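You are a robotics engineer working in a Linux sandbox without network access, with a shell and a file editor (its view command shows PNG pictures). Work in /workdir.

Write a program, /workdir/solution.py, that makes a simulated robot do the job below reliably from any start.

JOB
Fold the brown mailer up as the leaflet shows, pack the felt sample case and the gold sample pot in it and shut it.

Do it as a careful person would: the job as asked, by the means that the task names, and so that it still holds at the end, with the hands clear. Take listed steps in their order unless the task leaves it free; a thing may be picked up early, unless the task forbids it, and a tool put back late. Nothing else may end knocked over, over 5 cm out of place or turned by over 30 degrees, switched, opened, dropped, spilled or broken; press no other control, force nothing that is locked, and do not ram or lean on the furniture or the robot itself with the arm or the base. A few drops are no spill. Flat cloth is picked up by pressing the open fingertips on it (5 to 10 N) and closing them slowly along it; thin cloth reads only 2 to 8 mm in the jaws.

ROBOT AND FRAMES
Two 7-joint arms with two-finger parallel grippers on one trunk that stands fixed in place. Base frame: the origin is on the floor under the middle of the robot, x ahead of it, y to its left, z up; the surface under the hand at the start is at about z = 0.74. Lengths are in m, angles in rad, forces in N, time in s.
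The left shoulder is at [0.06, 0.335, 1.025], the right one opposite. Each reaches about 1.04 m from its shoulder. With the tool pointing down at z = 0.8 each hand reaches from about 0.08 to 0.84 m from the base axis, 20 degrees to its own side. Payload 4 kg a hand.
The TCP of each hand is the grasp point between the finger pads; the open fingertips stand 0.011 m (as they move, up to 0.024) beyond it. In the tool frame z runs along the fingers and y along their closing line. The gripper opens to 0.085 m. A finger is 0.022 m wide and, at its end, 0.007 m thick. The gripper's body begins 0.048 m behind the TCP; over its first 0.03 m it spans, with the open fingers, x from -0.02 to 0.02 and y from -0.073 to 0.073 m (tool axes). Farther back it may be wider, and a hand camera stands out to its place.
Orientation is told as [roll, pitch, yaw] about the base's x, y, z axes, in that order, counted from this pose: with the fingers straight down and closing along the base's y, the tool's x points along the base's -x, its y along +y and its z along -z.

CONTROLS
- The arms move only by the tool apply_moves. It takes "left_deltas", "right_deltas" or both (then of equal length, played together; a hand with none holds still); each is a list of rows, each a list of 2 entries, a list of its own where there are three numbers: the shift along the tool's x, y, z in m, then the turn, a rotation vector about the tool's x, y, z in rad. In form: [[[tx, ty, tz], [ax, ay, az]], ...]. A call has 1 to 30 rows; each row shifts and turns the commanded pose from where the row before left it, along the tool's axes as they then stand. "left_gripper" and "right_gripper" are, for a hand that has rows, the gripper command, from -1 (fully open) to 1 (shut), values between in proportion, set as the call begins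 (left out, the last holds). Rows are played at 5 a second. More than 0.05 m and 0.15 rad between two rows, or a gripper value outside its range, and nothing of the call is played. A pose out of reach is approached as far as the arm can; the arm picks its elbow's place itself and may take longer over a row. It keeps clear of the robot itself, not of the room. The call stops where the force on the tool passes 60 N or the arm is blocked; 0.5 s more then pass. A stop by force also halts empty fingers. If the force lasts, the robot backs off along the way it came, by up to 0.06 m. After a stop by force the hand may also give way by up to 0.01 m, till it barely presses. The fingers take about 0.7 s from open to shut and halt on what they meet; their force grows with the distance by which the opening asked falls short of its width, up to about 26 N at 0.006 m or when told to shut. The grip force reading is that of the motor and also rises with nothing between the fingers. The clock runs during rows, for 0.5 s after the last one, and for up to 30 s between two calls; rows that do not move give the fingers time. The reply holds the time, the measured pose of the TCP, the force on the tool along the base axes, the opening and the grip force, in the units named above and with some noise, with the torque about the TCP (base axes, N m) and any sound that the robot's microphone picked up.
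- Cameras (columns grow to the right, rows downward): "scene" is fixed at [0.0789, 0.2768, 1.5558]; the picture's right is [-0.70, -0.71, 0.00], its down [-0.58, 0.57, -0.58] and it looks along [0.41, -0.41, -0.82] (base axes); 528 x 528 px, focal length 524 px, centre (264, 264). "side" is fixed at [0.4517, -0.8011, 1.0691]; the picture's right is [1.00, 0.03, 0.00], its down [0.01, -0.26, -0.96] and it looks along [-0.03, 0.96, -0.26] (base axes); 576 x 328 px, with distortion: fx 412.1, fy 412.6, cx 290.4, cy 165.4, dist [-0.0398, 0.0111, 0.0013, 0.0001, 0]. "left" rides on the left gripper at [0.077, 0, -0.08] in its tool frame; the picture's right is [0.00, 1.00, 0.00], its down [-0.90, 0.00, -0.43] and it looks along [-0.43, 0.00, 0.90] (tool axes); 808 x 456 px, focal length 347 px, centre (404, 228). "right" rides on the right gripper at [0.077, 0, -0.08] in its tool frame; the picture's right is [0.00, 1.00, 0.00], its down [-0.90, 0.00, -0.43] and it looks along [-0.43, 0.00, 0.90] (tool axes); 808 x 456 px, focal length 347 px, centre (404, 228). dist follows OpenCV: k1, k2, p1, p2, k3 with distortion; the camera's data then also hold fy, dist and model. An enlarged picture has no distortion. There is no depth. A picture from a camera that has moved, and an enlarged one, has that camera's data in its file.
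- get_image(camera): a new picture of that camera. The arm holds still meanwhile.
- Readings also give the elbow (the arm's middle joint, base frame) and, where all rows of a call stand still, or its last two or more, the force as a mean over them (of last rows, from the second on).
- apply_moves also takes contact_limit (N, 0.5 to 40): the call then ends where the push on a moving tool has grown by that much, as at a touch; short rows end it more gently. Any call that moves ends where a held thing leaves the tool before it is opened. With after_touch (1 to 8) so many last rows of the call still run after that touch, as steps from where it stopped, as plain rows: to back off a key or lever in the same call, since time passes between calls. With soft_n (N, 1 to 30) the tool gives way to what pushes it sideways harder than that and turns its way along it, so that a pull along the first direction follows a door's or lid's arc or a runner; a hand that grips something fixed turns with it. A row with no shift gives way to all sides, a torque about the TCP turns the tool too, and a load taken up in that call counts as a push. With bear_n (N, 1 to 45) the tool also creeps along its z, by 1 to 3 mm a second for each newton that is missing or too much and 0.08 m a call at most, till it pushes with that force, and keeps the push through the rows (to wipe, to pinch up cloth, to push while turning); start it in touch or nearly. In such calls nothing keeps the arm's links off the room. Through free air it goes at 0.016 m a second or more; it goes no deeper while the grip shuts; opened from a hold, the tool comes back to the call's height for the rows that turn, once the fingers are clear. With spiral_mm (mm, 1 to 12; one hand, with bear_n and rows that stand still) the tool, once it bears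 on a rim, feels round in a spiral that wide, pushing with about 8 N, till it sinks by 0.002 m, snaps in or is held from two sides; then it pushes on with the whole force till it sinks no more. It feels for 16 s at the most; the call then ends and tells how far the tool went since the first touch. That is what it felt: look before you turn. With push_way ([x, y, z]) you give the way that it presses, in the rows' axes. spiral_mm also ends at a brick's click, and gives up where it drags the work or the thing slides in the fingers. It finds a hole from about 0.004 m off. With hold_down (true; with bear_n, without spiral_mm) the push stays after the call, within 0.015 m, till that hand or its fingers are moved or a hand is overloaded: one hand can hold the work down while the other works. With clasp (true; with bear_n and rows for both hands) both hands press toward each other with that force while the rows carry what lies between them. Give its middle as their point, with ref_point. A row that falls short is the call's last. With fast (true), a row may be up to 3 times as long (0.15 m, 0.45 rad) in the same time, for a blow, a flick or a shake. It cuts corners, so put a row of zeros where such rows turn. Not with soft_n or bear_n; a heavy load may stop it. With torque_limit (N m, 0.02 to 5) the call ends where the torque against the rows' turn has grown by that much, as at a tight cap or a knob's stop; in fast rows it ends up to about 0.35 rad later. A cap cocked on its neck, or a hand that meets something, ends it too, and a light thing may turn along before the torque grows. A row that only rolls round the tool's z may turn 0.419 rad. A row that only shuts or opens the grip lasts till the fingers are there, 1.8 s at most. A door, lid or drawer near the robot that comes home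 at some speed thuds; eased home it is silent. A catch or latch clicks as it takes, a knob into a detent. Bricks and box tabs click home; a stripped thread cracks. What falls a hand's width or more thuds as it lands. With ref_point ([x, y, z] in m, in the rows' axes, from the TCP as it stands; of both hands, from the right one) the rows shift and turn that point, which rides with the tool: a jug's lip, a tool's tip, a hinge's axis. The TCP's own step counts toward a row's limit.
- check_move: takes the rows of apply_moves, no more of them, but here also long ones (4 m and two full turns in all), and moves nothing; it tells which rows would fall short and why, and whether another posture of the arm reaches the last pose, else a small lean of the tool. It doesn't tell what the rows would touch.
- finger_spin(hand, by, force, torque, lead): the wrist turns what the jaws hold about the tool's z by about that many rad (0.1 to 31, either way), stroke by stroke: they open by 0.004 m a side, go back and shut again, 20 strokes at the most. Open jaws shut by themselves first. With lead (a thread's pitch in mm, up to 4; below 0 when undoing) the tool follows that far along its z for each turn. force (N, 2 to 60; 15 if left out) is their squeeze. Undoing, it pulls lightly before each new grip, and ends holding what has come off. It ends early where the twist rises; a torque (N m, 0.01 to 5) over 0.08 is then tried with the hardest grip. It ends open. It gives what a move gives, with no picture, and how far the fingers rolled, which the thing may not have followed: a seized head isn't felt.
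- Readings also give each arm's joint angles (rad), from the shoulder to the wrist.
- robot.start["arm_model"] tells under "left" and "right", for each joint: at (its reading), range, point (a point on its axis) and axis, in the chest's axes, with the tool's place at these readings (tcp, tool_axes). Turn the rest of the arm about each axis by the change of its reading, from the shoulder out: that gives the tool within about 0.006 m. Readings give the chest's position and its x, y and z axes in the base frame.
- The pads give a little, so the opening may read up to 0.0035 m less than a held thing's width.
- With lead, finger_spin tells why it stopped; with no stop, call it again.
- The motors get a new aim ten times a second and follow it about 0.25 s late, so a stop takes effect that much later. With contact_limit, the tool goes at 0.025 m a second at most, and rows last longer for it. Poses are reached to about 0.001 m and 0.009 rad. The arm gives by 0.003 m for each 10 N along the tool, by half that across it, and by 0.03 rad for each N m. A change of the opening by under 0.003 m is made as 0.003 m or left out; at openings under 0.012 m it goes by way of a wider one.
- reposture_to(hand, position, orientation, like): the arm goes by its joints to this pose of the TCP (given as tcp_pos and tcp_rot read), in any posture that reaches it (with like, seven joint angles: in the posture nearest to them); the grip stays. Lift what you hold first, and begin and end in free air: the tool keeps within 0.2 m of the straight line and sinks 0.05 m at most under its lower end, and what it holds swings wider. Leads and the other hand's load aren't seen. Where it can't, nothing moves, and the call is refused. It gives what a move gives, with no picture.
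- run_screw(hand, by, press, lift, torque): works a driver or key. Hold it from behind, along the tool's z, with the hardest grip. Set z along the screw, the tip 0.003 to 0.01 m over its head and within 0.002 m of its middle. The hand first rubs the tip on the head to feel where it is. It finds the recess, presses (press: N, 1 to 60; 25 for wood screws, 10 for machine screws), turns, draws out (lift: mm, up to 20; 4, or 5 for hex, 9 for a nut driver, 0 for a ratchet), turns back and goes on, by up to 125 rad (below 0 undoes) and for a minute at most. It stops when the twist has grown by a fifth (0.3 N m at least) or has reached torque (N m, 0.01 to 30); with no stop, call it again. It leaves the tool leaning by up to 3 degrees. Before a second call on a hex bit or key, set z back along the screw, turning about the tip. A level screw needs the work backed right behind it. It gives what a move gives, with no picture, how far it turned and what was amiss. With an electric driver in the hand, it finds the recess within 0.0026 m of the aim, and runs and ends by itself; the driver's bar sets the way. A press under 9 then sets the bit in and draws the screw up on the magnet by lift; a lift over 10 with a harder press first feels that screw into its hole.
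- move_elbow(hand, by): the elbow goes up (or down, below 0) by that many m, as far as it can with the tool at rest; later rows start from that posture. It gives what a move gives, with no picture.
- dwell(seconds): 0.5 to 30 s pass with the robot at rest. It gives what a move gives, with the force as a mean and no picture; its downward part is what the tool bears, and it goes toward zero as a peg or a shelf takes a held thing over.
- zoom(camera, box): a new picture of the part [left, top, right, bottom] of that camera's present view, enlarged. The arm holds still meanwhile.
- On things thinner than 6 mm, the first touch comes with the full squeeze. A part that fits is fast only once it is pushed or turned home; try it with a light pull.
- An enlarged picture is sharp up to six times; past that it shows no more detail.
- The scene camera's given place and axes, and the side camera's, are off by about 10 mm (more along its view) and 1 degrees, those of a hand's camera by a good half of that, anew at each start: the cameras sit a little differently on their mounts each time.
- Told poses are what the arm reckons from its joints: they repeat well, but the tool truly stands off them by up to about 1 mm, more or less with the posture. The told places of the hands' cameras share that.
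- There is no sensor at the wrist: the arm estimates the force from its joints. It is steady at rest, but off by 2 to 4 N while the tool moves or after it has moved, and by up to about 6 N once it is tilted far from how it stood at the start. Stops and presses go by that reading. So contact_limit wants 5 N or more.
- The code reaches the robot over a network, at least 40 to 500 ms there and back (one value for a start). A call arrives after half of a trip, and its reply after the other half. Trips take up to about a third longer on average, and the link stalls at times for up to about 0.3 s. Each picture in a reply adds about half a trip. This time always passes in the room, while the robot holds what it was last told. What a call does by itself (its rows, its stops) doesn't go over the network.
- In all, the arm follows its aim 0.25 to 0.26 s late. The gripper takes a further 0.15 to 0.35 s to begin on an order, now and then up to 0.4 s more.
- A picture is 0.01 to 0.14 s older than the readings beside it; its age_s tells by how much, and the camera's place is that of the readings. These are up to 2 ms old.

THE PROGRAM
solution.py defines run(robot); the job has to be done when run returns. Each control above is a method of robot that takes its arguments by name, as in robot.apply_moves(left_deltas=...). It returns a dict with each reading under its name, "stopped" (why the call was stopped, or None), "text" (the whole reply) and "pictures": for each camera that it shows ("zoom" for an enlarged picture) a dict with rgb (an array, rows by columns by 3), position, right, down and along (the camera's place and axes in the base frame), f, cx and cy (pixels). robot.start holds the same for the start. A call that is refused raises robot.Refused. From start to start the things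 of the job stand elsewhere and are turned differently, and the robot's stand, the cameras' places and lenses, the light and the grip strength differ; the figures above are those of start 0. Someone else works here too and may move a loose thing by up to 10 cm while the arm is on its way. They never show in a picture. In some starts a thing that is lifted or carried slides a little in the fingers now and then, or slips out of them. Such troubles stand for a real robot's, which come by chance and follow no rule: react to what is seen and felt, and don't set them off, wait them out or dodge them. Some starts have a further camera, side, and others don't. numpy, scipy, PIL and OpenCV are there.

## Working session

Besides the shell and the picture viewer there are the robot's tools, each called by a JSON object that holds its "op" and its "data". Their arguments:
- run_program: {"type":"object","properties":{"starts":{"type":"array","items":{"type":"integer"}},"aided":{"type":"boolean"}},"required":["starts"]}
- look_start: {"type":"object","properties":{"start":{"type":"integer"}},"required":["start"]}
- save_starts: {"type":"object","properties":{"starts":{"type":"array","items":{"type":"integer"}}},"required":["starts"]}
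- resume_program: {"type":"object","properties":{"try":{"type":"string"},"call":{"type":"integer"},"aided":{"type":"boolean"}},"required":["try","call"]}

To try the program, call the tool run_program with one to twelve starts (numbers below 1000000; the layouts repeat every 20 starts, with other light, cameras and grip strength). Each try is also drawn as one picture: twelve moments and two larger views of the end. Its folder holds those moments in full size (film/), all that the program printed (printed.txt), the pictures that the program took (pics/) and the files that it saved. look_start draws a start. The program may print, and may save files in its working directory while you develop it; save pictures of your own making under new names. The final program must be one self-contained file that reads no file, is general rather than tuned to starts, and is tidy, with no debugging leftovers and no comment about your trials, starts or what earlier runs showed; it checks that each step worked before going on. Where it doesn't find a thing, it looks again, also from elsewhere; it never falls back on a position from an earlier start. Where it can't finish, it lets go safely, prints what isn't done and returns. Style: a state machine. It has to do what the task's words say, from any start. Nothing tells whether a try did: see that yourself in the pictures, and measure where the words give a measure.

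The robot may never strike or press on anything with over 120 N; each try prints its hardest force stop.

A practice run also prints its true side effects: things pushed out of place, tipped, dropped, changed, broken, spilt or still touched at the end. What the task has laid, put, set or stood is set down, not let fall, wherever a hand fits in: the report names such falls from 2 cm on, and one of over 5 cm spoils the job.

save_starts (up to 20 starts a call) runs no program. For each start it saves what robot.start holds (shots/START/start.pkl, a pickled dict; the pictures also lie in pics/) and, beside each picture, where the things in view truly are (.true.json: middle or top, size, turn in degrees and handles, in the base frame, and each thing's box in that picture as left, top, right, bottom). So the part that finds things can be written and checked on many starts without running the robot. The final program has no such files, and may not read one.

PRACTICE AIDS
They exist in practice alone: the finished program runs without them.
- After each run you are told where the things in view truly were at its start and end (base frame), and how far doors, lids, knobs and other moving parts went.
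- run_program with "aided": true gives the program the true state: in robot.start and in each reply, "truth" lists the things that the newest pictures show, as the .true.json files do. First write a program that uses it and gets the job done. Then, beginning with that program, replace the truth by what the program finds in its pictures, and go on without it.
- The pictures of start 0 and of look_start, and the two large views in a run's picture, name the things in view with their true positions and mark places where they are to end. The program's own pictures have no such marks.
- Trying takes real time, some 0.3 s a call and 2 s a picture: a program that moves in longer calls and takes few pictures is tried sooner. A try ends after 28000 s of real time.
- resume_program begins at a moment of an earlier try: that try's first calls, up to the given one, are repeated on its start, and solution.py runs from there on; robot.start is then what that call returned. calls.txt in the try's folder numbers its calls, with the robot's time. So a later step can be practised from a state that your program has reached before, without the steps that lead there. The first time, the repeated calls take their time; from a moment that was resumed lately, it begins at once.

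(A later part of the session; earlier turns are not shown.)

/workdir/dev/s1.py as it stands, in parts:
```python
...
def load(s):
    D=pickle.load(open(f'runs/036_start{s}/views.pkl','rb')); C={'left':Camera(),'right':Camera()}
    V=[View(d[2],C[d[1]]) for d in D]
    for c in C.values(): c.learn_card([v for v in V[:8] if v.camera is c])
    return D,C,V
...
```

{"op": "run_program", "data": {"starts": [116,117,105,115,100,103], "aided": true}}

```text
start 116: the program ran to its end; ended at 374 s after 281 calls; force stops 2, the hardest at 60 N; side effects: none; picture: runs/037_start116/film.png
truly, at the start (base frame, m): brown mailer middle [0.357, -0.049, 0.741], turned -80.0 degrees; felt sample case middle [0.481, 0.205, 0.748], turned -21.0 degrees; brown mailer inside top [0.361, -0.048, 0.743], turned -80.0 degrees; gold sample pot middle [0.504, -0.346, 0.748], turned 149.0 degrees; brown mailer left lid wing middle [0.508, 0.082, 0.741], turned to 0.0 degrees (shut 90.0, open 0.0); brown mailer left back ear middle [0.421, 0.078, 0.741], turned to 0.0 degrees (shut 90.0, open 0.0); brown mailer lid middle [0.525, -0.021, 0.741], turned to -0.0 degrees (shut 90.0, open 0.0); brown mailer tuck flap middle [0.604, -0.007, 0.741], turned to -0.0 degrees (shut 90.0, open 0.0); brown mailer right inner wall middle [0.388, -0.234, 0.741], turned to 0.0 degrees (shut 90.0, open 0.0); brown mailer right back ear middle [0.459, -0.148, 0.741], turned to 0.0 degrees (shut 90.0, open 0.0); brown mailer right lid wing middle [0.543, -0.123, 0.741], turned to 0.0 degrees (shut 90.0, open 0.0); brown mailer right wall top middle [0.383, -0.203, 0.741], turned to 0.0 degrees (shut 90.0, open 0.0); brown mailer back wall middle [0.442, -0.035, 0.741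], turned to -0.0 degrees (shut 90.0, open 0.0); brown mailer right outer wall middle [0.377, -0.17, 0.741], turned to -0.0 degrees (shut 90.0, open 0.0); brown mailer left outer wall middle [0.336, 0.072, 0.741], turned to -0.0 degrees (shut 90.0, open 0.0); brown mailer left wall top middle [0.331, 0.105, 0.741], turned to 0.0 degrees (shut 90.0, open 0.0)
truly, at the end (base frame, m): brown mailer middle [0.321, -0.049, 0.742], turned -114.0 degrees; felt sample case middle [0.51, 0.219, 0.748], turned -21.0 degrees; brown mailer inside top [0.324, -0.051, 0.743], turned -114.0 degrees; gold sample pot middle [0.504, -0.346, 0.748], turned 149.0 degrees; brown mailer right lid wing middle [0.333, -0.169, 0.856], turned to 0.3 degrees (shut 90.0, open 0.0); brown mailer tuck flap middle [0.37, -0.072, 0.935], turned to 18.7 degrees (shut 90.0, open 0.0); brown mailer left lid wing middle [0.419, 0.02, 0.856], turned to 0.2 degrees (shut 90.0, open 0.0); brown mailer lid middle [0.376, -0.075, 0.855], turned to 1.3 degrees (shut 90.0, open 0.0); brown mailer right back ear middle [0.34, -0.18, 0.769], turned to -32.3 degrees (shut 90.0, open 0.0); brown mailer left front ear middle [0.293, 0.089, 0.753], turned to 1.1 degrees (shut 90.0, open 0.0); brown mailer right inner wall middle [0.243, -0.221, 0.742], turned to -0.0 degrees (shut 90.0, open 0.0); brown mailer right wall top middle [0.256, -0.191, 0.742], turned to 0.3 degrees (shut 90.0, open 0.0); brown mailer right outer wall middle [0.27, -0.161, 0.742], turned to 0.0 degrees (shut 90.0, open 0.0); brown mailer right front ear middle [0.198, -0.12, 0.752], turned to 0.0 degrees (shut 90.0, open 0.0); brown mailer left wall top middle [0.385, 0.092, 0.742], turned to -0.4 degrees (shut 90.0, open 0.0); brown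 mailer left inner wall middle [0.399, 0.122, 0.741], turned to 0.4 degrees (shut 90.0, open 0.0)
truly, parts that move: brown mailer left lid wing turns from 90 (shut) to 0 (open) degrees: 0 at the start, 0 to 0.2 on the way, 0.2 at the end; brown mailer left back ear turns from 90 (shut) to 0 (open) degrees: 0 at the start, -61.9 to 0.2 on the way, -32.3 at the end; brown mailer lid turns from 90 (shut) to 0 (open) degrees: -0 at the start, -0 to 9.1 on the way, 1.3 at the end; brown mailer tuck flap turns from 90 (shut) to 0 (open) degrees: -0 at the start, -29.1 to 77.1 on the way, 18.7 at the end; brown mailer right inner wall turns from 90 (shut) to 0 (open) degrees: 0 at the start, 0 to 0 on the way, -0 at the end; brown mailer right back ear turns from 90 (shut) to 0 (open) degrees: 0 at the start, -61.9 to 0.2 on the way, -32.3 at the end; brown mailer right lid wing turns from 90 (shut) to 0 (open) degrees: 0 at the start, 0 to 0.3 on the way, 0.3 at the end; brown mailer right wall top turns from 90 (shut) to 0 (open) degrees: 0 at the start, 0 to 0.4 on the way, 0.3 at the end
Trouble at 'loosen the front wall': the front wall does not come off the table
Trouble at 'loosen the front wall': stopped in row 10 (right hand): the force on the tool passed its limit at 60 N (the readings are from after the stop); the commanded pose is now the measured one
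Trouble at 'loosen the front wall': the front wall does not come off the table
Trouble at 'raise the back wall': stopped in row 19 (left hand): the force on the tool passed its limit at 60 N (the readings are from after the stop); the commanded pose is now the measured one
Trouble in letting go: the right hand does not reach
Trouble at 'move the blank to the work place': the right hand does not reach
Trouble at 'move the blank to the work place': the right hand does not reach
Trouble at 'move the blank to the work place': the right hand does not reach
Trouble at 'move the blank to the work place': the right hand does not reach
Not done: move the blank to the work place, raise the front wall, fold the right ears in, roll the right wall in, fold the left ears in, roll the left wall in, pack the felt sample case, pack the gold sample pot, fold the wings in, bend the tuck flap, shut the lid.

start 117: the program ran to its end; ended at 560 s after 385 calls; force stops 0; side effects: none; picture: runs/037_start117/film.png
truly, at the start (base frame, m): brown mailer middle [0.455, -0.051, 0.741], turned -60.0 degrees; felt sample case middle [0.433, 0.269, 0.748], turned -105.0 degrees; brown mailer inside top [0.459, -0.049, 0.743], turned -60.0 degrees; gold sample pot middle [0.542, -0.315, 0.748], turned 82.0 degrees; brown mailer left lid wing middle [0.552, 0.125, 0.741], turned to 0.0 degrees (shut 90.0, open 0.0); brown mailer left back ear middle [0.471, 0.091, 0.741], turned to 0.0 degrees (shut 90.0, open 0.0); brown mailer right front ear middle [0.44, -0.193, 0.741], turned to -0.0 degrees (shut 90.0, open 0.0); brown mailer right inner wall middle [0.55, -0.214, 0.741], turned to 0.0 degrees (shut 90.0, open 0.0); brown mailer right wall top middle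 [0.533, -0.186, 0.741], turned to 0.0 degrees (shut 90.0, open 0.0); brown mailer right outer wall middle [0.517, -0.157, 0.741], turned to -0.0 degrees (shut 90.0, open 0.0); brown mailer left inner wall middle [0.361, 0.112, 0.741], turned to 0.0 degrees (shut 90.0, open 0.0); brown mailer left wall top middle [0.377, 0.084, 0.741], turned to 0.0 degrees (shut 90.0, open 0.0); brown mailer left outer wall middle [0.394, 0.056, 0.741], turned to -0.0 degrees (shut 90.0, open 0.0); brown mailer lid middle [0.603, 0.034, 0.741], turned to -0.0 degrees (shut 90.0, open 0.0); brown mailer right back ear middle [0.586, -0.108, 0.741], turned to 0.0 degrees (shut 90.0, open 0.0); brown mailer tuck flap middle [0.673, 0.075, 0.741], turned to -0.0 degrees (shut 90.0, open 0.0)
truly, at the end (base frame, m): brown mailer middle [0.454, -0.057, 0.741], turned -83.0 degrees; felt sample case middle [0.433, 0.269, 0.748], turned -105.0 degrees; brown mailer inside top [0.458, -0.057, 0.743], turned -83.0 degrees; gold sample pot middle [0.542, -0.315, 0.748], turned 82.0 degrees; brown mailer right wall top middle [0.465, -0.147, 0.801], turned to 90.2 degrees (shut 90.0, open 0.0); brown mailer right inner wall middle [0.465, -0.143, 0.771], turned to 89.1 degrees (shut 90.0, open 0.0); brown mailer lid middle [0.513, -0.05, 0.855], turned to -1.0 degrees (shut 90.0, open 0.0); brown mailer right front ear middle [0.434, -0.15, 0.77], turned to 89.5 degrees (shut 90.0, open 0.0); brown mailer right outer wall middle [0.466, -0.15, 0.771], turned to 89.5 degrees (shut 90.0, open 0.0); brown mailer front wall middle [0.398, -0.064, 0.771], turned to 89.3 degrees (shut 90.0, open 0.0); brown mailer right back ear middle [0.497, -0.143, 0.77], turned to 89.5 degrees (shut 90.0,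 open 0.0); brown mailer right lid wing middle [0.525, -0.153, 0.856], turned to 1.0 degrees (shut 90.0, open 0.0); brown mailer back wall middle [0.511, -0.05, 0.771], turned to 89.3 degrees (shut 90.0, open 0.0); brown mailer tuck flap middle [0.509, -0.05, 0.936], turned to 13.9 degrees (shut 90.0, open 0.0); brown mailer left inner wall middle [0.437, 0.083, 0.808], turned to 7.2 degrees (shut 90.0, open 0.0); brown mailer left front ear middle [0.411, 0.031, 0.77], turned to 83.2 degrees (shut 90.0, open 0.0)
truly, parts that move: brown mailer left lid wing turns from 90 (shut) to 0 (open) degrees: 0 at the start, -1.1 to 1.2 on the way, -1 at the end; brown mailer left back ear turns from 90 (shut) to 0 (open) degrees: 0 at the start, -75.3 to 133 on the way, 83.1 at the end; brown mailer right front ear turns from 90 (shut) to 0 (open) degrees: -0 at the start, -78.9 to 142.3 on the way, 89.5 at the end; brown mailer right inner wall turns from 90 (shut) to 0 (open) degrees: 0 at the start, -12.3 to 112.6 on the way, 89.1 at the end; brown mailer right wall top turns from 90 (shut) to 0 (open) degrees: 0 at the start, -3.3 to 95 on the way, 90.2 at the end; brown mailer right outer wall turns from 90 (shut) to 0 (open) degrees: -0 at the start, -0.1 to 91.3 on the way, 89.5 at the end; brown mailer left inner wall turns from 90 (shut) to 0 (open) degrees: 0 at the start, -11.5 to 70.6 on the way, 7.2 at the end; brown mailer left wall top turns from 90 (shut) to 0 (open) degrees: 0 at the start, -3.6 to 96.6 on the way, 56.4 at the end
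Trouble at 'roll the left wall in': the tabs did not click
Trouble at 'roll the left wall in': stopped in row 3 (left hand): the arm was blocked (upper arm on something outside); the commanded pose is now the measured one
Trouble in letting go: stopped in row 3 (left hand): the arm was blocked (upper arm on something outside); the commanded pose is now the measured one
Trouble in letting go: stopped in row 2 (left hand): the arm was blocked (upper arm on something outside); the commanded pose is now the measured one
Trouble at 'roll the left wall in': stopped in row 3 (left hand): the arm was blocked (upper arm on something outside); the commanded pose is now the measured one
Trouble in letting go: stopped in row 3 (left hand): the arm was blocked (upper arm on something outside); the commanded pose is now the measured one
Trouble in letting go: stopped in row 2 (left hand): the arm was blocked (upper arm on something outside); the commanded pose is now the measured one
Trouble at 'roll the left wall in': stopped in row 3 (left hand): the arm was blocked (upper arm on something outside); the commanded pose is now the measured one
Trouble in letting go: stopped in row 2 (left hand): the arm was blocked (upper arm on something outside); the commanded pose is now the measured one
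Trouble in letting go: stopped in row 2 (left hand): the arm was blocked (upper arm on something outside); the commanded pose is now the measured one
Not done: roll the left wall in, pack the felt sample case, pack the gold sample pot, fold the wings in, bend the tuck flap, shut the lid.

start 105: the program ran to its end; ended at 41 s after 46 calls; force stops 0; side effects: none; picture: runs/037_start105/film.png
truly, at the start (base frame, m): brown mailer middle [0.488, 0.148, 0.741], turned -151.0 degrees; felt sample case middle [0.475, 0.422, 0.748], turned -62.0 degrees; brown mailer inside top [0.49, 0.145, 0.743], turned -151.0 degrees; gold sample pot middle [0.529, -0.218, 0.748], turned -106.0 degrees; brown mailer right back ear middle [0.428, 0.019, 0.741], turned to 0.0 degrees (shut 90.0, open 0.0); brown mailer right lid wing middle [0.479, -0.052, 0.741], turned to 0.0 degrees (shut 90.0, open 0.0); brown mailer right inner wall middle [0.323, 0.058, 0.741], turned to 0.0 degrees (shut 90.0, open 0.0); brown mailer right wall top middle [0.351, 0.073, 0.741], turned to 0.0 degrees (shut 90.0, open 0.0); brown mailer right outer wall middle [0.38, 0.089, 0.741], turned to -0.0 degrees (shut 90.0, open 0.0); brown mailer left front ear middle [0.548, 0.277, 0.741], turned to -0.0 degrees (shut 90.0, open 0.0); brown mailer back wall middle [0.529, 0.072, 0.741], turned to -0.0 degrees (shut 90.0, open 0.0); brown mailer lid middle [0.57, -0.002, 0.741], turned to -0.0 degrees (shut 90.0, open 0.0); brown mailer right front ear middle [0.347, 0.167, 0.741], turned to -0.0 degrees (shut 90.0, open 0.0); brown mailer left inner wall middle [0.653, 0.238, 0.741], turned to 0.0 degrees (shut 90.0, open 0.0); brown mailer tuck flap middle [0.608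, -0.072, 0.741], turned to -0.0 degrees (shut 90.0, open 0.0); brown mailer left wall top middle [0.625, 0.223, 0.741], turned to 0.0 degrees (shut 90.0, open 0.0)
truly, at the end (base frame, m): brown mailer middle [0.488, 0.148, 0.741], turned -151.0 degrees; felt sample case middle [0.475, 0.422, 0.748], turned -62.0 degrees; brown mailer inside top [0.49, 0.145, 0.743], turned -151.0 degrees; gold sample pot middle [0.529, -0.218, 0.748], turned -106.0 degrees; brown mailer front wall middle [0.447, 0.223, 0.741], turned to 0.0 degrees (shut 90.0, open 0.0); brown mailer right front ear middle [0.347, 0.167, 0.741], turned to -0.0 degrees (shut 90.0, open 0.0); brown mailer right lid wing middle [0.479, -0.052, 0.741], turned to 0.0 degrees (shut 90.0, open 0.0); brown mailer right outer wall middle [0.38, 0.089, 0.741], turned to -0.0 degrees (shut 90.0, open 0.0); brown mailer right wall top middle [0.351, 0.073, 0.741], turned to 0.0 degrees (shut 90.0, open 0.0); brown mailer left front ear middle [0.548, 0.277, 0.741], turned to -0.0 degrees (shut 90.0, open 0.0); brown mailer right back ear middle [0.428, 0.019, 0.741], turned to 0.0 degrees (shut 90.0, open 0.0); brown mailer right inner wall middle [0.323, 0.058, 0.741], turned to 0.0 degrees (shut 90.0, open 0.0); brown mailer left outer wall middle [0.596, 0.207, 0.741], turned to -0.0 degrees (shut 90.0, open 0.0); brown mailer back wall middle [0.529, 0.072, 0.741], turned to -0.0 degrees (shut 90.0, open 0.0); brown mailer tuck flap middle [0.608, -0.072, 0.741], turned to -0.0 degrees (shut 90.0, open 0.0); brown mailer left wall top middle [0.625, 0.223, 0.741], turned to 0.0 degrees (shut 90.0, open 0.0)
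truly, parts that move: brown mailer right back ear turns from 90 (shut) to 0 (open) degrees: 0 at the start, 0 to 0 on the way, 0 at the end; brown mailer right lid wing turns from 90 (shut) to 0 (open) degrees: 0 at the start, 0 to 0 on the way, 0 at the end; brown mailer right inner wall turns from 90 (shut) to 0 (open) degrees: 0 at the start, 0 to 0 on the way, 0 at the end; brown mailer right wall top turns from 90 (shut) to 0 (open) degrees: 0 at the start, 0 to 0 on the way, 0 at the end; brown mailer right outer wall turns from 90 (shut) to 0 (open) degrees: -0 at the start, -0 to -0 on the way, -0 at the end; brown mailer left front ear turns from 90 (shut) to 0 (open) degrees: -0 at the start, -0 to -0 on the way, -0 at the end; brown mailer back wall turns from 90 (shut) to 0 (open) degrees: -0 at the start, -0 to -0 on the way, -0 at the end; brown mailer lid turns from 90 (shut) to 0 (open) degrees: -0 at the start, -0 to -0 on the way, -0 at the end
Trouble at 'find the things': the left hand does not reach
Trouble at 'find the things': the left hand does not reach
Trouble at 'find the things': the left hand does not reach
Trouble at 'find the things': the left hand does not reach
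Not done: find the things, make room, square the blank, loosen the front wall, raise the back wall, move the blank to the work place, raise the front wall, fold the right ears in, roll the right wall in, fold the left ears in, roll the left wall in, pack the felt sample case, pack the gold sample pot, fold the wings in, bend the tuck flap, shut the lid.

start 115: the program ran to its end; ended at 555 s after 353 calls; force stops 0; side effects: none; picture: runs/037_start115/film.png
truly, at the start (base frame, m): brown mailer middle [0.425, -0.057, 0.741], turned 8.0 degrees; felt sample case middle [0.584, 0.262, 0.748], turned -128.0 degrees; brown mailer inside top [0.425, -0.053, 0.743], turned 8.0 degrees; gold sample pot middle [0.338, -0.278, 0.748], turned -19.0 degrees; brown mailer front wall middle [0.437, -0.142, 0.741], turned to 0.0 degrees (shut 90.0, open 0.0); brown mailer right front ear middle [0.551, -0.125, 0.741], turned to -0.0 degrees (shut 90.0, open 0.0); brown mailer left front ear middle [0.323, -0.156, 0.741], turned to -0.0 degrees (shut 90.0, open 0.0); brown mailer right outer wall middle [0.547, -0.04, 0.741], turned to -0.0 degrees (shut 90.0, open 0.0); brown mailer tuck flap middle [0.392, 0.192, 0.741], turned to -0.0 degrees (shut 90.0, open 0.0); brown mailer lid middle [0.402, 0.112, 0.741], turned to -0.0 degrees (shut 90.0, open 0.0); brown mailer right lid wing middle [0.505, 0.127, 0.741], turned to 0.0 degrees (shut 90.0, open 0.0); brown mailer right wall top middle [0.58, -0.036, 0.741], turned to 0.0 degrees (shut 90.0, open 0.0); brown mailer right inner wall middle [0.612, -0.031, 0.741], turned to 0.0 degrees (shut 90.0, open 0.0); brown mailer back wall middle [0.414, 0.029, 0.741], turned to -0.0 degrees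 (shut 90.0, open 0.0); brown mailer left outer wall middle [0.303, -0.073, 0.741], turned to -0.0 degrees (shut 90.0, open 0.0); brown mailer left lid wing middle [0.3, 0.099, 0.741], turned to 0.0 degrees (shut 90.0, open 0.0)
truly, at the end (base frame, m): brown mailer middle [0.46, -0.057, 0.741], turned -89.0 degrees; felt sample case middle [0.584, 0.262, 0.748], turned -128.0 degrees; brown mailer inside top [0.464, -0.057, 0.743], turned -89.0 degrees; gold sample pot middle [0.341, -0.315, 0.748], turned -19.0 degrees; brown mailer right lid wing middle [0.522, -0.16, 0.856], turned to 1.3 degrees (shut 90.0, open 0.0); brown mailer right wall top middle [0.462, -0.148, 0.8], turned to 93.4 degrees (shut 90.0, open 0.0); brown mailer tuck flap middle [0.521, -0.056, 0.936], turned to 4.2 degrees (shut 90.0, open 0.0); brown mailer left lid wing middle [0.519, 0.047, 0.856], turned to 0.4 degrees (shut 90.0, open 0.0); brown mailer right front ear middle [0.429, -0.148, 0.771], turned to 89.5 degrees (shut 90.0, open 0.0); brown mailer right outer wall middle [0.462, -0.151, 0.771], turned to 89.5 degrees (shut 90.0, open 0.0); brown mailer right inner wall middle [0.461, -0.144, 0.771], turned to 85.9 degrees (shut 90.0, open 0.0); brown mailer lid middle [0.521, -0.056, 0.855], turned to 0.3 degrees (shut 90.0, open 0.0); brown mailer front wall middle [0.403, -0.058, 0.771], turned to 87.9 degrees (shut 90.0, open 0.0); brown mailer right back ear middle [0.494, -0.147, 0.771], turned to 89.5 degrees (shut 90.0, open 0.0); brown mailer left inner wall middle [0.457, 0.131, 0.742], turned to 0.1 degrees (shut 90.0, open 0.0); brown mailer left back ear middle [0.53, 0.054, 0.769], turned to -34.9 degrees (shut 90.0, open 0.0)
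truly, parts that move: brown mailer front wall turns from 90 (shut) to 0 (open) degrees: 0 at the start, 0 to 161.3 on the way, 87.9 at the end; brown mailer right front ear turns from 90 (shut) to 0 (open) degrees: -0 at the start, -78.9 to 139.6 on the way, 89.5 at the end; brown mailer left front ear turns from 90 (shut) to 0 (open) degrees: -0 at the start, -78.9 to 0.1 on the way, -42.2 at the end; brown mailer right outer wall turns from 90 (shut) to 0 (open) degrees: -0 at the start, -0.1 to 91.4 on the way, 89.5 at the end; brown mailer tuck flap turns from 90 (shut) to 0 (open) degrees: -0 at the start, -28.3 to 77.6 on the way, 4.2 at the end; brown mailer lid turns from 90 (shut) to 0 (open) degrees: -0 at the start, -0 to 6.7 on the way, 0.3 at the end; brown mailer right lid wing turns from 90 (shut) to 0 (open) degrees: 0 at the start, 0 to 1.4 on the way, 1.3 at the end; brown mailer right wall top turns from 90 (shut) to 0 (open) degrees: 0 at the start, -3.2 to 95 on the way, 93.4 at the end
Trouble at 'raise the back wall': the lid did not stay
Trouble at 'fold the left ears in': the right hand does not reach
Trouble in letting go: the right hand does not reach
Trouble in letting go: the right hand does not reach
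Trouble at 'fold the left ears in': the right hand does not reach
Trouble in letting go: the right hand does not reach
Trouble in letting go: the right hand does not reach
Trouble at 'fold the left ears in': the right hand does not reach
Trouble in letting go: the right hand does not reach
Trouble in letting go: the right hand does not reach
Trouble at 'fold the left ears in': the right hand does not reach
Trouble in letting go: the right hand does not reach
Trouble in letting go: the right hand does not reach
Not done: fold the left ears in, roll the left wall in, pack the felt sample case, pack the gold sample pot, fold the wings in, bend the tuck flap, shut the lid.

start 100: the program ran to its end; ended at 42 s after 53 calls; force stops 0; side effects: none; picture: runs/037_start100/film.png
truly, at the start (base frame, m): brown mailer middle [0.378, -0.091, 0.741], turned -81.0 degrees; felt sample case middle [0.473, 0.232, 0.748], turned 121.0 degrees; brown mailer inside top [0.382, -0.091, 0.743], turned -81.0 degrees; gold sample pot middle [0.528, -0.282, 0.748], turned -175.0 degrees; brown mailer right inner wall middle [0.409, -0.277, 0.741], turned to 0.0 degrees (shut 90.0, open 0.0); brown mailer left back ear middle [0.443, 0.036, 0.741], turned to 0.0 degrees (shut 90.0, open 0.0); brown mailer right wall top middle [0.403, -0.245, 0.741], turned to 0.0 degrees (shut 90.0, open 0.0); brown mailer left lid wing middle [0.53, 0.039, 0.741], turned to 0.0 degrees (shut 90.0, open 0.0); brown mailer left wall top middle [0.352, 0.062, 0.741], turned to 0.0 degrees (shut 90.0, open 0.0); brown mailer left inner wall middle [0.347, 0.094, 0.741], turned to 0.0 degrees (shut 90.0, open 0.0); brown mailer left outer wall middle [0.358, 0.03, 0.741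], turned to -0.0 degrees (shut 90.0, open 0.0); brown mailer right back ear middle [0.48, -0.191, 0.741], turned to 0.0 degrees (shut 90.0, open 0.0); brown mailer right outer wall middle [0.398, -0.213, 0.741], turned to -0.0 degrees (shut 90.0, open 0.0); brown mailer back wall middle [0.463, -0.077, 0.741], turned to -0.0 degrees (shut 90.0, open 0.0); brown mailer right lid wing middle [0.564, -0.166, 0.741], turned to 0.0 degrees (shut 90.0, open 0.0); brown mailer lid middle [0.546, -0.064, 0.741], turned to -0.0 degrees (shut 90.0, open 0.0)
truly, at the end (base frame, m): brown mailer middle [0.378, -0.091, 0.741], turned -81.0 degrees; felt sample case middle [0.473, 0.232, 0.748], turned 121.0 degrees; brown mailer inside top [0.382, -0.091, 0.743], turned -81.0 degrees; gold sample pot middle [0.528, -0.282, 0.748], turned -175.0 degrees; brown mailer right wall top middle [0.403, -0.245, 0.741], turned to 0.0 degrees (shut 90.0, open 0.0); brown mailer right inner wall middle [0.409, -0.277, 0.741], turned to 0.0 degrees (shut 90.0, open 0.0); brown mailer right outer wall middle [0.398, -0.213, 0.741], turned to -0.0 degrees (shut 90.0, open 0.0); brown mailer left inner wall middle [0.347, 0.094, 0.741], turned to 0.0 degrees (shut 90.0, open 0.0); brown mailer right front ear middle [0.313, -0.218, 0.741], turned to -0.0 degrees (shut 90.0, open 0.0); brown mailer left wall top middle [0.352, 0.062, 0.741], turned to 0.0 degrees (shut 90.0, open 0.0); brown mailer right back ear middle [0.48, -0.191, 0.741], turned to 0.0 degrees (shut 90.0, open 0.0); brown mailer left outer wall middle [0.358, 0.03, 0.741], turned to -0.0 degrees (shut 90.0, open 0.0); brown mailer left back ear middle [0.443, 0.036, 0.741], turned to 0.0 degrees (shut 90.0, open 0.0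); brown mailer front wall middle [0.293, -0.105, 0.741], turned to 0.0 degrees (shut 90.0, open 0.0); brown mailer left front ear middle [0.276, 0.008, 0.741], turned to -0.0 degrees (shut 90.0, open 0.0); brown mailer left lid wing middle [0.53, 0.039, 0.741], turned to 0.0 degrees (shut 90.0, open 0.0)
truly, parts that move: brown mailer right inner wall turns from 90 (shut) to 0 (open) degrees: 0 at the start, 0 to 0 on the way, 0 at the end; brown mailer left back ear turns from 90 (shut) to 0 (open) degrees: 0 at the start, 0 to 0 on the way, 0 at the end; brown mailer right wall top turns from 90 (shut) to 0 (open) degrees: 0 at the start, 0 to 0 on the way, 0 at the end; brown mailer left lid wing turns from 90 (shut) to 0 (open) degrees: 0 at the start, 0 to 0 on the way, 0 at the end; brown mailer left wall top turns from 90 (shut) to 0 (open) degrees: 0 at the start, 0 to 0 on the way, 0 at the end; brown mailer left inner wall turns from 90 (shut) to 0 (open) degrees: 0 at the start, 0 to 0 on the way, 0 at the end; brown mailer left outer wall turns from 90 (shut) to 0 (open) degrees: -0 at the start, -0 to -0 on the way, -0 at the end; brown mailer right back ear turns from 90 (shut) to 0 (open) degrees: 0 at the start, 0 to 0 on the way, 0 at the end
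Trouble at 'find the things': the right hand does not reach
Trouble at 'find the things': the right hand does not reach
Trouble at 'find the things': row 1 steps farther than a row can; nothing moved
Trouble at 'find the things': the right hand does not reach
Not done: find the things, make room, square the blank, loosen the front wall, raise the back wall, move the blank to the work place, raise the front wall, fold the right ears in, roll the right wall in, fold the left ears in, roll the left wall in, pack the felt sample case, pack the gold sample pot, fold the wings in, bend the tuck flap, shut the lid.

start 103: the program ran to its end; ended at 761 s after 533 calls; force stops 0; side effects: none; picture: runs/037_start103/film.png
truly, at the start (base frame, m): brown mailer middle [0.463, 0.006, 0.741], turned -63.0 degrees; felt sample case middle [0.538, 0.293, 0.748], turned -128.0 degrees; brown mailer inside top [0.466, 0.008, 0.743], turned -63.0 degrees; gold sample pot middle [0.429, -0.277, 0.748], turned 36.0 degrees; brown mailer left back ear middle [0.487, 0.147, 0.741], turned to 0.0 degrees (shut 90.0, open 0.0); brown mailer left lid wing middle [0.57, 0.176, 0.741], turned to 0.0 degrees (shut 90.0, open 0.0); brown mailer right inner wall middle [0.547, -0.162, 0.741], turned to 0.0 degrees (shut 90.0, open 0.0); brown mailer left wall top middle [0.393, 0.146, 0.741], turned to 0.0 degrees (shut 90.0, open 0.0); brown mailer left inner wall middle [0.379, 0.175, 0.741], turned to 0.0 degrees (shut 90.0, open 0.0); brown mailer right wall top middle [0.532, -0.133, 0.741], turned to 0.0 degrees (shut 90.0, open 0.0); brown mailer left outer wall middle [0.408, 0.117, 0.741], turned to -0.0 degrees (shut 90.0, open 0.0); brown mailer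 right front ear middle [0.438, -0.134, 0.741], turned to -0.0 degrees (shut 90.0, open 0.0); brown mailer right outer wall middle [0.518, -0.104, 0.741], turned to -0.0 degrees (shut 90.0, open 0.0); brown mailer back wall middle [0.54, 0.045, 0.741], turned to -0.0 degrees (shut 90.0, open 0.0); brown mailer lid middle [0.615, 0.083, 0.741], turned to -0.0 degrees (shut 90.0, open 0.0); brown mailer tuck flap middle [0.687, 0.119, 0.741], turned to -0.0 degrees (shut 90.0, open 0.0)
truly, at the end (base frame, m): brown mailer middle [0.465, -0.066, 0.741], turned -82.0 degrees; felt sample case middle [0.538, 0.293, 0.748], turned -128.0 degrees; brown mailer inside top [0.469, -0.065, 0.743], turned -82.0 degrees; gold sample pot middle [0.396, -0.321, 0.748], turned 36.0 degrees; brown mailer left lid wing middle [0.511, 0.045, 0.856], turned to -1.2 degrees (shut 90.0, open 0.0); brown mailer left wall top middle [0.453, 0.024, 0.8], turned to 94.3 degrees (shut 90.0, open 0.0); brown mailer right lid wing middle [0.537, -0.161, 0.856], turned to 1.0 degrees (shut 90.0, open 0.0); brown mailer left front ear middle [0.422, 0.019, 0.77], turned to 89.5 degrees (shut 90.0, open 0.0); brown mailer left outer wall middle [0.453, 0.027, 0.771], turned to 89.6 degrees (shut 90.0, open 0.0); brown mailer left inner wall middle [0.454, 0.02, 0.771], turned to 85.6 degrees (shut 90.0, open 0.0); brown mailer left back ear middle [0.485, 0.028, 0.77], turned to 89.5 degrees (shut 90.0, open 0.0); brown mailer right wall top middle [0.477, -0.155, 0.801], turned to 89.1 degrees (shut 90.0, open 0.0); brown mailer tuck flap middle [0.521, -0.058, 0.936], turned to 11.8 degrees (shut 90.0, open 0.0); brown mailer right front ear middle [0.445, -0.159, 0.77], turned to 89.5 degrees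 (shut 90.0, open 0.0); brown mailer right outer wall middle [0.477, -0.158, 0.771], turned to 89.5 degrees (shut 90.0, open 0.0); brown mailer right inner wall middle [0.476, -0.151, 0.772], turned to 90.2 degrees (shut 90.0, open 0.0)
truly, parts that move: brown mailer left back ear turns from 90 (shut) to 0 (open) degrees: 0 at the start, -70.9 to 133 on the way, 89.5 at the end; brown mailer left lid wing turns from 90 (shut) to 0 (open) degrees: 0 at the start, -1.5 to 1.1 on the way, -1.2 at the end; brown mailer right inner wall turns from 90 (shut) to 0 (open) degrees: 0 at the start, -12.7 to 118.6 on the way, 90.2 at the end; brown mailer left wall top turns from 90 (shut) to 0 (open) degrees: 0 at the start, -3.7 to 102.3 on the way, 94.3 at the end; brown mailer left inner wall turns from 90 (shut) to 0 (open) degrees: 0 at the start, -12.5 to 108.5 on the way, 85.6 at the end; brown mailer right wall top turns from 90 (shut) to 0 (open) degrees: 0 at the start, -3.3 to 95 on the way, 89.1 at the end; brown mailer left outer wall turns from 90 (shut) to 0 (open) degrees: -0 at the start, -0.2 to 90.4 on the way, 89.6 at the end; brown mailer right front ear turns from 90 (shut) to 0 (open) degrees: -0 at the start, -78.1 to 139.4 on the way, 89.5 at the end
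Trouble at 'roll the left wall in': the tabs did not click
Trouble at 'roll the left wall in': the tabs did not click
Trouble at 'pack the felt sample case': row 1 steps farther than a row can; nothing moved
Trouble in letting go: the left hand does not reach
Trouble at 'pack the felt sample case': the left hand does not reach
Trouble in letting go: the left hand does not reach
Trouble at 'pack the felt sample case': the left hand does not reach
Trouble in letting go: the left hand does not reach
Trouble at 'pack the felt sample case': the left hand does not reach
Trouble in letting go: the left hand does not reach
Not done: pack the felt sample case, pack the gold sample pot, fold the wings in, bend the tuck flap, shut the lid.
```

```bash
cd /workdir; head -14 runs/037_start100/log.txt | cut -c1-220; echo; head -10 runs/037_start105/log.txt | cut -c1-220; echo; grep -v "^    see.*True 1 \[[ -]*0\.[0-9]* [ -]*0\.[0-9]* [ -]*0\.[0-9]* *\].*s$" runs/037_start116/log.txt | cut -c1-200 | head -50
```

```text
  # 3 move_elbow E 294 [ 0.3  0.4 -0.4  1.3  0.1  1.5  2.5]
  # 3 left hand out of reach, approached as far as the arm can: row 1
  # 8 right hand out of reach, approached as far as the arm can: row 4 (row 4: joint 6, 7 at its end (1 is at the shoulder); short by 0.002 m and 0.122 rad)
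TROUBLE the right hand does not reach
trouble    #10 t7 [378 -91] -81.0 0  L[0,2,0]w85 R[0,1,-1]w85 E326 q6 [1.  1.1]
    q [ 0.2  0.2 -0.3  1.8 -0.1  1.   1.6] [ 1.1  1.1  2.2  1.9 -1.1  2.  -3.1]
  # 16 move_elbow E 312 [ 0.3  0.2 -0.3  1.8  0.1  1.2  1.4]
  # 16 left hand out of reach, approached as far as the arm can: row 1
  # 22 right hand out of reach, approached as far as the arm can: row 4 (row 4: joint 6, 7 at its end (1 is at the shoulder); short by 0.002 m and 0.122 rad)
TROUBLE the right hand does not reach
trouble    #23 t18 [378 -91] -81.0 0  L[-1,2,0]w85 R[2,2,-1]w85 E326 q6 [1.  1.7]
    q [ 0.2  0.2 -0.3  1.8 -0.1  1.   1.6] [ 1.1  1.1  2.2  1.9 -1.1  2.  -3.1]
  # 29 move_elbow E 314 [ 0.3  0.2 -0.3  1.8  0.1  1.2  1.4]
  # 29 left hand out of reach, approached as far as the arm can: row 1

  # 3 move_elbow E 353 [-0.1  0.6  0.5  1.3 -0.3  1.3 -2.6]
  # 3 left hand out of reach, approached as far as the arm can: row 1
  # 8 left hand out of reach, approached as far as the arm can: row 8 (row 8: joint 6, 7 at its end (1 is at the shoulder); short by 0.002 m and 0.087 rad)
TROUBLE the left hand does not reach
trouble    #10 t9 [488 148] -151.0 0  L[2,0,1]w85 R[-2,0,1]w85 E353 q6 [1.1 1. ]
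    q [ 1.1  1.1  2.2  1.9 -1.1  2.  -3.1] [ 0.4  0.2  0.   1.8 -0.2  1.   1.8]
  # 16 move_elbow E -10 [ 1.2  1.1  2.2  1.9 -0.9  1.9 -3. ]
  # 16 left hand out of reach, approached as far as the arm can: row 1
  # 20 left hand out of reach, approached as far as the arm can: row 8 (row 8: joint 6, 7 at its end (1 is at the shoulder); short by 0.001 m and 0.087 rad)
TROUBLE the left hand does not reach

  # 3 move_elbow E 282 [ 0.2  0.6 -0.4  1.2  0.2  1.4  2.6]
  # 3 left hand out of reach, approached as far as the arm can: row 1
  # 14 reposture_to E 284 [ 0.8  0.2  0.5  1.9 -0.3  0.9 -0.2]
    spot case True [480.9 205.5 158.4] [481. 205. 748.] -21.0 0
    spot  pot True [ 502.1 -345.6    0. ] [ 504. -346.  748.] 149.0 0
0 d the things #18 t17 [357 -49] -80.0 0  L[-1,-1,2]w85 R[-2,2,1]w85 E327 q6 [0.8 0.9]
    plan [356. -48. -81.] [370. -55. -90.] [460. -55. -90.] [array([-4.5, -0.7, -3.8, -0.2, -0. , -0. ]), array([-2.9, -0.9,  5.8, -0.1,  0.1,  0.2])]
    spot case True [480.6 204.7 158.8] [481. 205. 748.] -21.0 0
  picked   #25 t34 [357 -49] -80.0 0  L[1,0,2]w42 R[0,2,0]w85 E228 q6 [0.7 1.2]
    spot case True [510.1 218.9 159.5] [510. 219. 748.] -21.0 0
1 make room #34 t45 [357 -49] -80.0 0  L[2,0,0]w76 R[0,1,1]w85 E324 q6 [0.8 1.1]
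    see #39 True 2 [-0.4 -0.4 -0.3] n446 e0.8 b0.016 d0.1 0.3s
2 re the blank #48 t61 [368 -54] -88.0 0  L[0,1,-2]w60 R[-1,2,1]w60 E311 q6 [0.4 0.3]
    see #51 True 2 [-0.6 -0.2 -0.2] n418 e0.9 b0.014 d0.1 0.3s
  lifted   #59 t77 [368 -54] -88.0 0  L[-4,8,31]w86 R[-2,3,0]w85 E275 q6 [0.5 0.2]
  lifted   #67 t92 [368 -54] -88.0 0  L[-4,7,32]w86 R[-1,1,0]w85 E147 q6 [0.5 0.2]
  lifted   #76 t106 [368 -55] -88.0 0  L[-4,7,31]w86 R[-2,1,0]w85 E147 q6 [0.5 0.2]
TROUBLE the front wall does not come off the table
trouble    #83 t110 [368 -55] -88.0 0  L[-4,7,32]w86 R[-2,1,0]w85 E147 q6 [0.5 0.4]
    q [ 0.7  0.8  0.1  1.8 -0.8  0.5 -1.5] [-0.1  0.2 -0.2  2.1 -0.3  0.8 -1.4]
    see #93 True 2 [-0.2 -0.6 -0.2] n459 e0.8 b0.013 d0.1 0.3s
2 re the blank #93 t121 [368 -52] -87.0 0  L[0,2,1]w85 R[-1,2,3]w85 E309 q6 [0.5 0.8]
    see #95 True 2 [-0.3 -0.6 -0.2] n462 e0.9 b0.012 d0.1 0.3s
  lifted   #104 t136 [368 -52] -87.0 0  L[-3,8,33]w86 R[-1,2,0]w85 E162 q6 [0.4 0.2]
  # 112 stopped in row 10 (right hand): the force on the tool passed its limit at 60 N (the readings are from after the stop); the commanded pose is now the measured one
TROUBLE stopped in row 10 (right hand): the force on the tool passed its limit at 60 N (the readings are from after the stop); the commanded pose is now the measured one
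trouble    #113 t148 [368 -53] -87.0 0  L[2,4,5]w86 R[-4,1,1]w85 E162 q6 [0.4 0.2]
    q [ 0.6  0.8  0.   1.8 -0.7  0.4 -1.5] [ 0.9  0.6  0.   2.3  0.1  0.2 -2.5]
    see #123 True 2 [-0.3 -0.  -0.2] n459 e0.8 b0.013 d0.1 0.3s
2 re the blank #123 t158 [369 -53] -87.0 0  L[2,0,0]w85 R[0,2,1]w85 E313 q6 [0.5 0.2]
    see #125 True 2 [-0.5 -0.1 -0.2] n456 e0.8 b0.013 d0.1 0.4s
  lifted   #134 t174 [369 -53] -87.0 0  L[-4,7,31]w86 R[-3,2,0]w85 E171 q6 [0.4 0.2]
  lifted   #143 t189 [370 -53] -87.0 0  L[-2,6,32]w86 R[-2,2,2]w85 E171 q6 [0.4 0.2]
  lifted   #151 t202 [371 -53] -87.0 0  L[-4,6,30]w86 R[-2,2,0]w85 E171 q6 [0.4 0.2]
TROUBLE the front wall does not come off the table
trouble    #157 t206 [371 -53] -87.0 0  L[-4,6,32]w86 R[-1,2,2]w85 E171 q6 [0.4 0.4]
    q [ 0.6  0.8 -0.   1.8 -0.7  0.4 -1.6] [ 0.3  0.2  0.3  2.1 -0.4  0.9 -1.2]
    see #166 True 2 [-0.6 -0.1 -0.2] n460 e0.8 b0.012 d0.1 0.4s
2 re the blank #166 t216 [370 -51] -87.0 0  L[2,2,0]w85 R[-1,1,1]w85 E314 q6 [0.5 0.8]
    see #168 True 2 [-0.5 -0.2 -0.2] n456 e0.8 b0.012 d0.1 0.4s
  lifted   #176 t232 [371 -51] -87.0 0  L[-4,8,32]w86 R[-2,1,0]w85 E176 q6 [0.4 0.2]
  lifted   #184 t244 [378 -53] -87.0 0 front54 L[0,5,32]w86 R[-16,-3,11]w86 E175 q6 [0.4 0.2]
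3 e front wall #189 t248 [378 -53] -87.0 0 front23 L[0,6,32]w86 R[-3,3,0]w85 E175 q6 [0.4 0.4]
  lifted   #196 t258 [375 -53] -87.0 0 front23 tuck60 L[-1,5,33]w86 R[6,0,5]w86 E175 q6 [0.4 1.1]
  pinched  #200 t264 [375 -53] -87.0 0 front23 tuck77 L[-1,5,32]w86 R[-1,-1,7]w3 E174 q6 [0.4 1.2]
  swung    #207 t278 [375 -54] -87.0 0 front23 back124 lid9 tuck-29 L[-2,2,33]w54 R[-2,4,7]w3 E269 q6 [0.2 0.6]
    see #212 True 2 [-1.   0.5 -0.2] n203 e0.7 b0.029 d0.1 0.7s
  # 213 stopped in row 19 (left hand): the force on the tool passed its limit at 60 N (the readings are from after the stop); the commanded pose is now the measured one
TROUBLE stopped in row 19 (left hand): the force on the tool passed its limit at 60 N (the readings are from after the stop); the commanded pose is now the measured one
trouble    #214 t290 [356 -51] -91.0 0 front23 back49 tuck19 L[1,4,6]w50 R[1,-1,2]w0 E269 q6 [0.2 1.2]
```

```bash
cd /workdir; python - <<'E'
import pickle
for s in(116,117,115,103):
    S=pickle.load(open(f'runs/037_start{s}/state2.pkl','rb')); print(s,S[6]['near'],S[7:10])
E
sed -n 12,22p runs/037_start116/log.txt | cut -c1-160; ls runs/037_start116/pics | sed -n 1,200p | grep png | tr '\n' ' ' | cut -c1-600; sed -n 52,62p runs/037_start116/calls.txt | tr '\n' ';'
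```

```text
116 235.0 (array([370., -55., -90.]), array([460., -55., -90.]), array([356.47814036, -48.42099147, -80.71956036]))
117 300.0 (array([370., -55., -90.]), array([460., -55., -90.]), array([455.21921151, -51.3231783 , -59.93762173]))
115 250.0 (array([370., -55., -90.]), array([460., -55., -90.]), array([425.65682574, -55.95741926,   7.93250653]))
103 300.0 (array([370., -55., -90.]), array([460., -55., -90.]), array([463.06198123,   6.57507248, -63.54811063]))
    see #39 True 2 [-0.4 -0.4 -0.3] n446 e0.8 b0.016 d0.1 0.3s
    see #48 True 1 [-0.4 -0.2 -0.2] n392 e1.2 b0.005 d0.1 0.3s
2 re the blank #48 t61 [368 -54] -88.0 0  L[0,1,-2]w60 R[-1,2,1]w60 E311 q6 [0.4 0.3]
    see #51 True 2 [-0.6 -0.2 -0.2] n418 e0.9 b0.014 d0.1 0.3s
    see #56 True 1 [-0.6 -0.5 -0.2] n240 e0.9 b0.004 d0.1 0.2s
  lifted   #59 t77 [368 -54] -88.0 0  L[-4,8,31]w86 R[-2,3,0]w85 E275 q6 [0.5 0.2]
    see #64 True 1 [-0.5 -0.5 -0.2] n253 e0.9 b0.002 d0.1 0.2s
  lifted   #67 t92 [368 -54] -88.0 0  L[-4,7,32]w86 R[-1,1,0]w85 E147 q6 [0.5 0.2]
    see #72 True 1 [-0.6 -0.5 -0.2] n258 e0.9 b0.002 d0.1 0.2s
  lifted   #76 t106 [368 -55] -88.0 0  L[-4,7,31]w86 R[-2,1,0]w85 E147 q6 [0.5 0.2]
    see #81 True 1 [-0.6 -0.7 -0.1] n255 e0.9 b0.003 d0.1 0.3s
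000_left.png 000_right.png 000_scene.png 000_side.png 001_left.png 002_right.png 005_left.png 006_right.png 013_left.png 014_right.png 019_left.png 020_right.png 024_left.png 036_left.png 045_left.png 046_right.png 056_left.png 057_right.png 059_left.png 060_right.png 065_left.png 066_right.png 075_left.png 076_right.png 085_left.png 086_right.png 096_left.png 097_right.png 098_side.png 099_zoom.png 110_left.png 111_right.png 112_left.png 113_right.png 119_left.png 120_right.png 129_left.png 130_right.png 135_zoom.png 145_left.png 146_right.png 147_left.png 148_right.png 154_left.png 155_right
52 65.7 s apply_moves;53 67.3 s apply_moves;54 68.5 s apply_moves;55 68.6 s get_image;56 68.7 s get_image;57 71.3 s apply_moves;58 73.3 s apply_moves;59 77.4 s apply_moves;60 79.2 s apply_moves;61 80.3 s apply_moves;62 82.2 s apply_moves;
```

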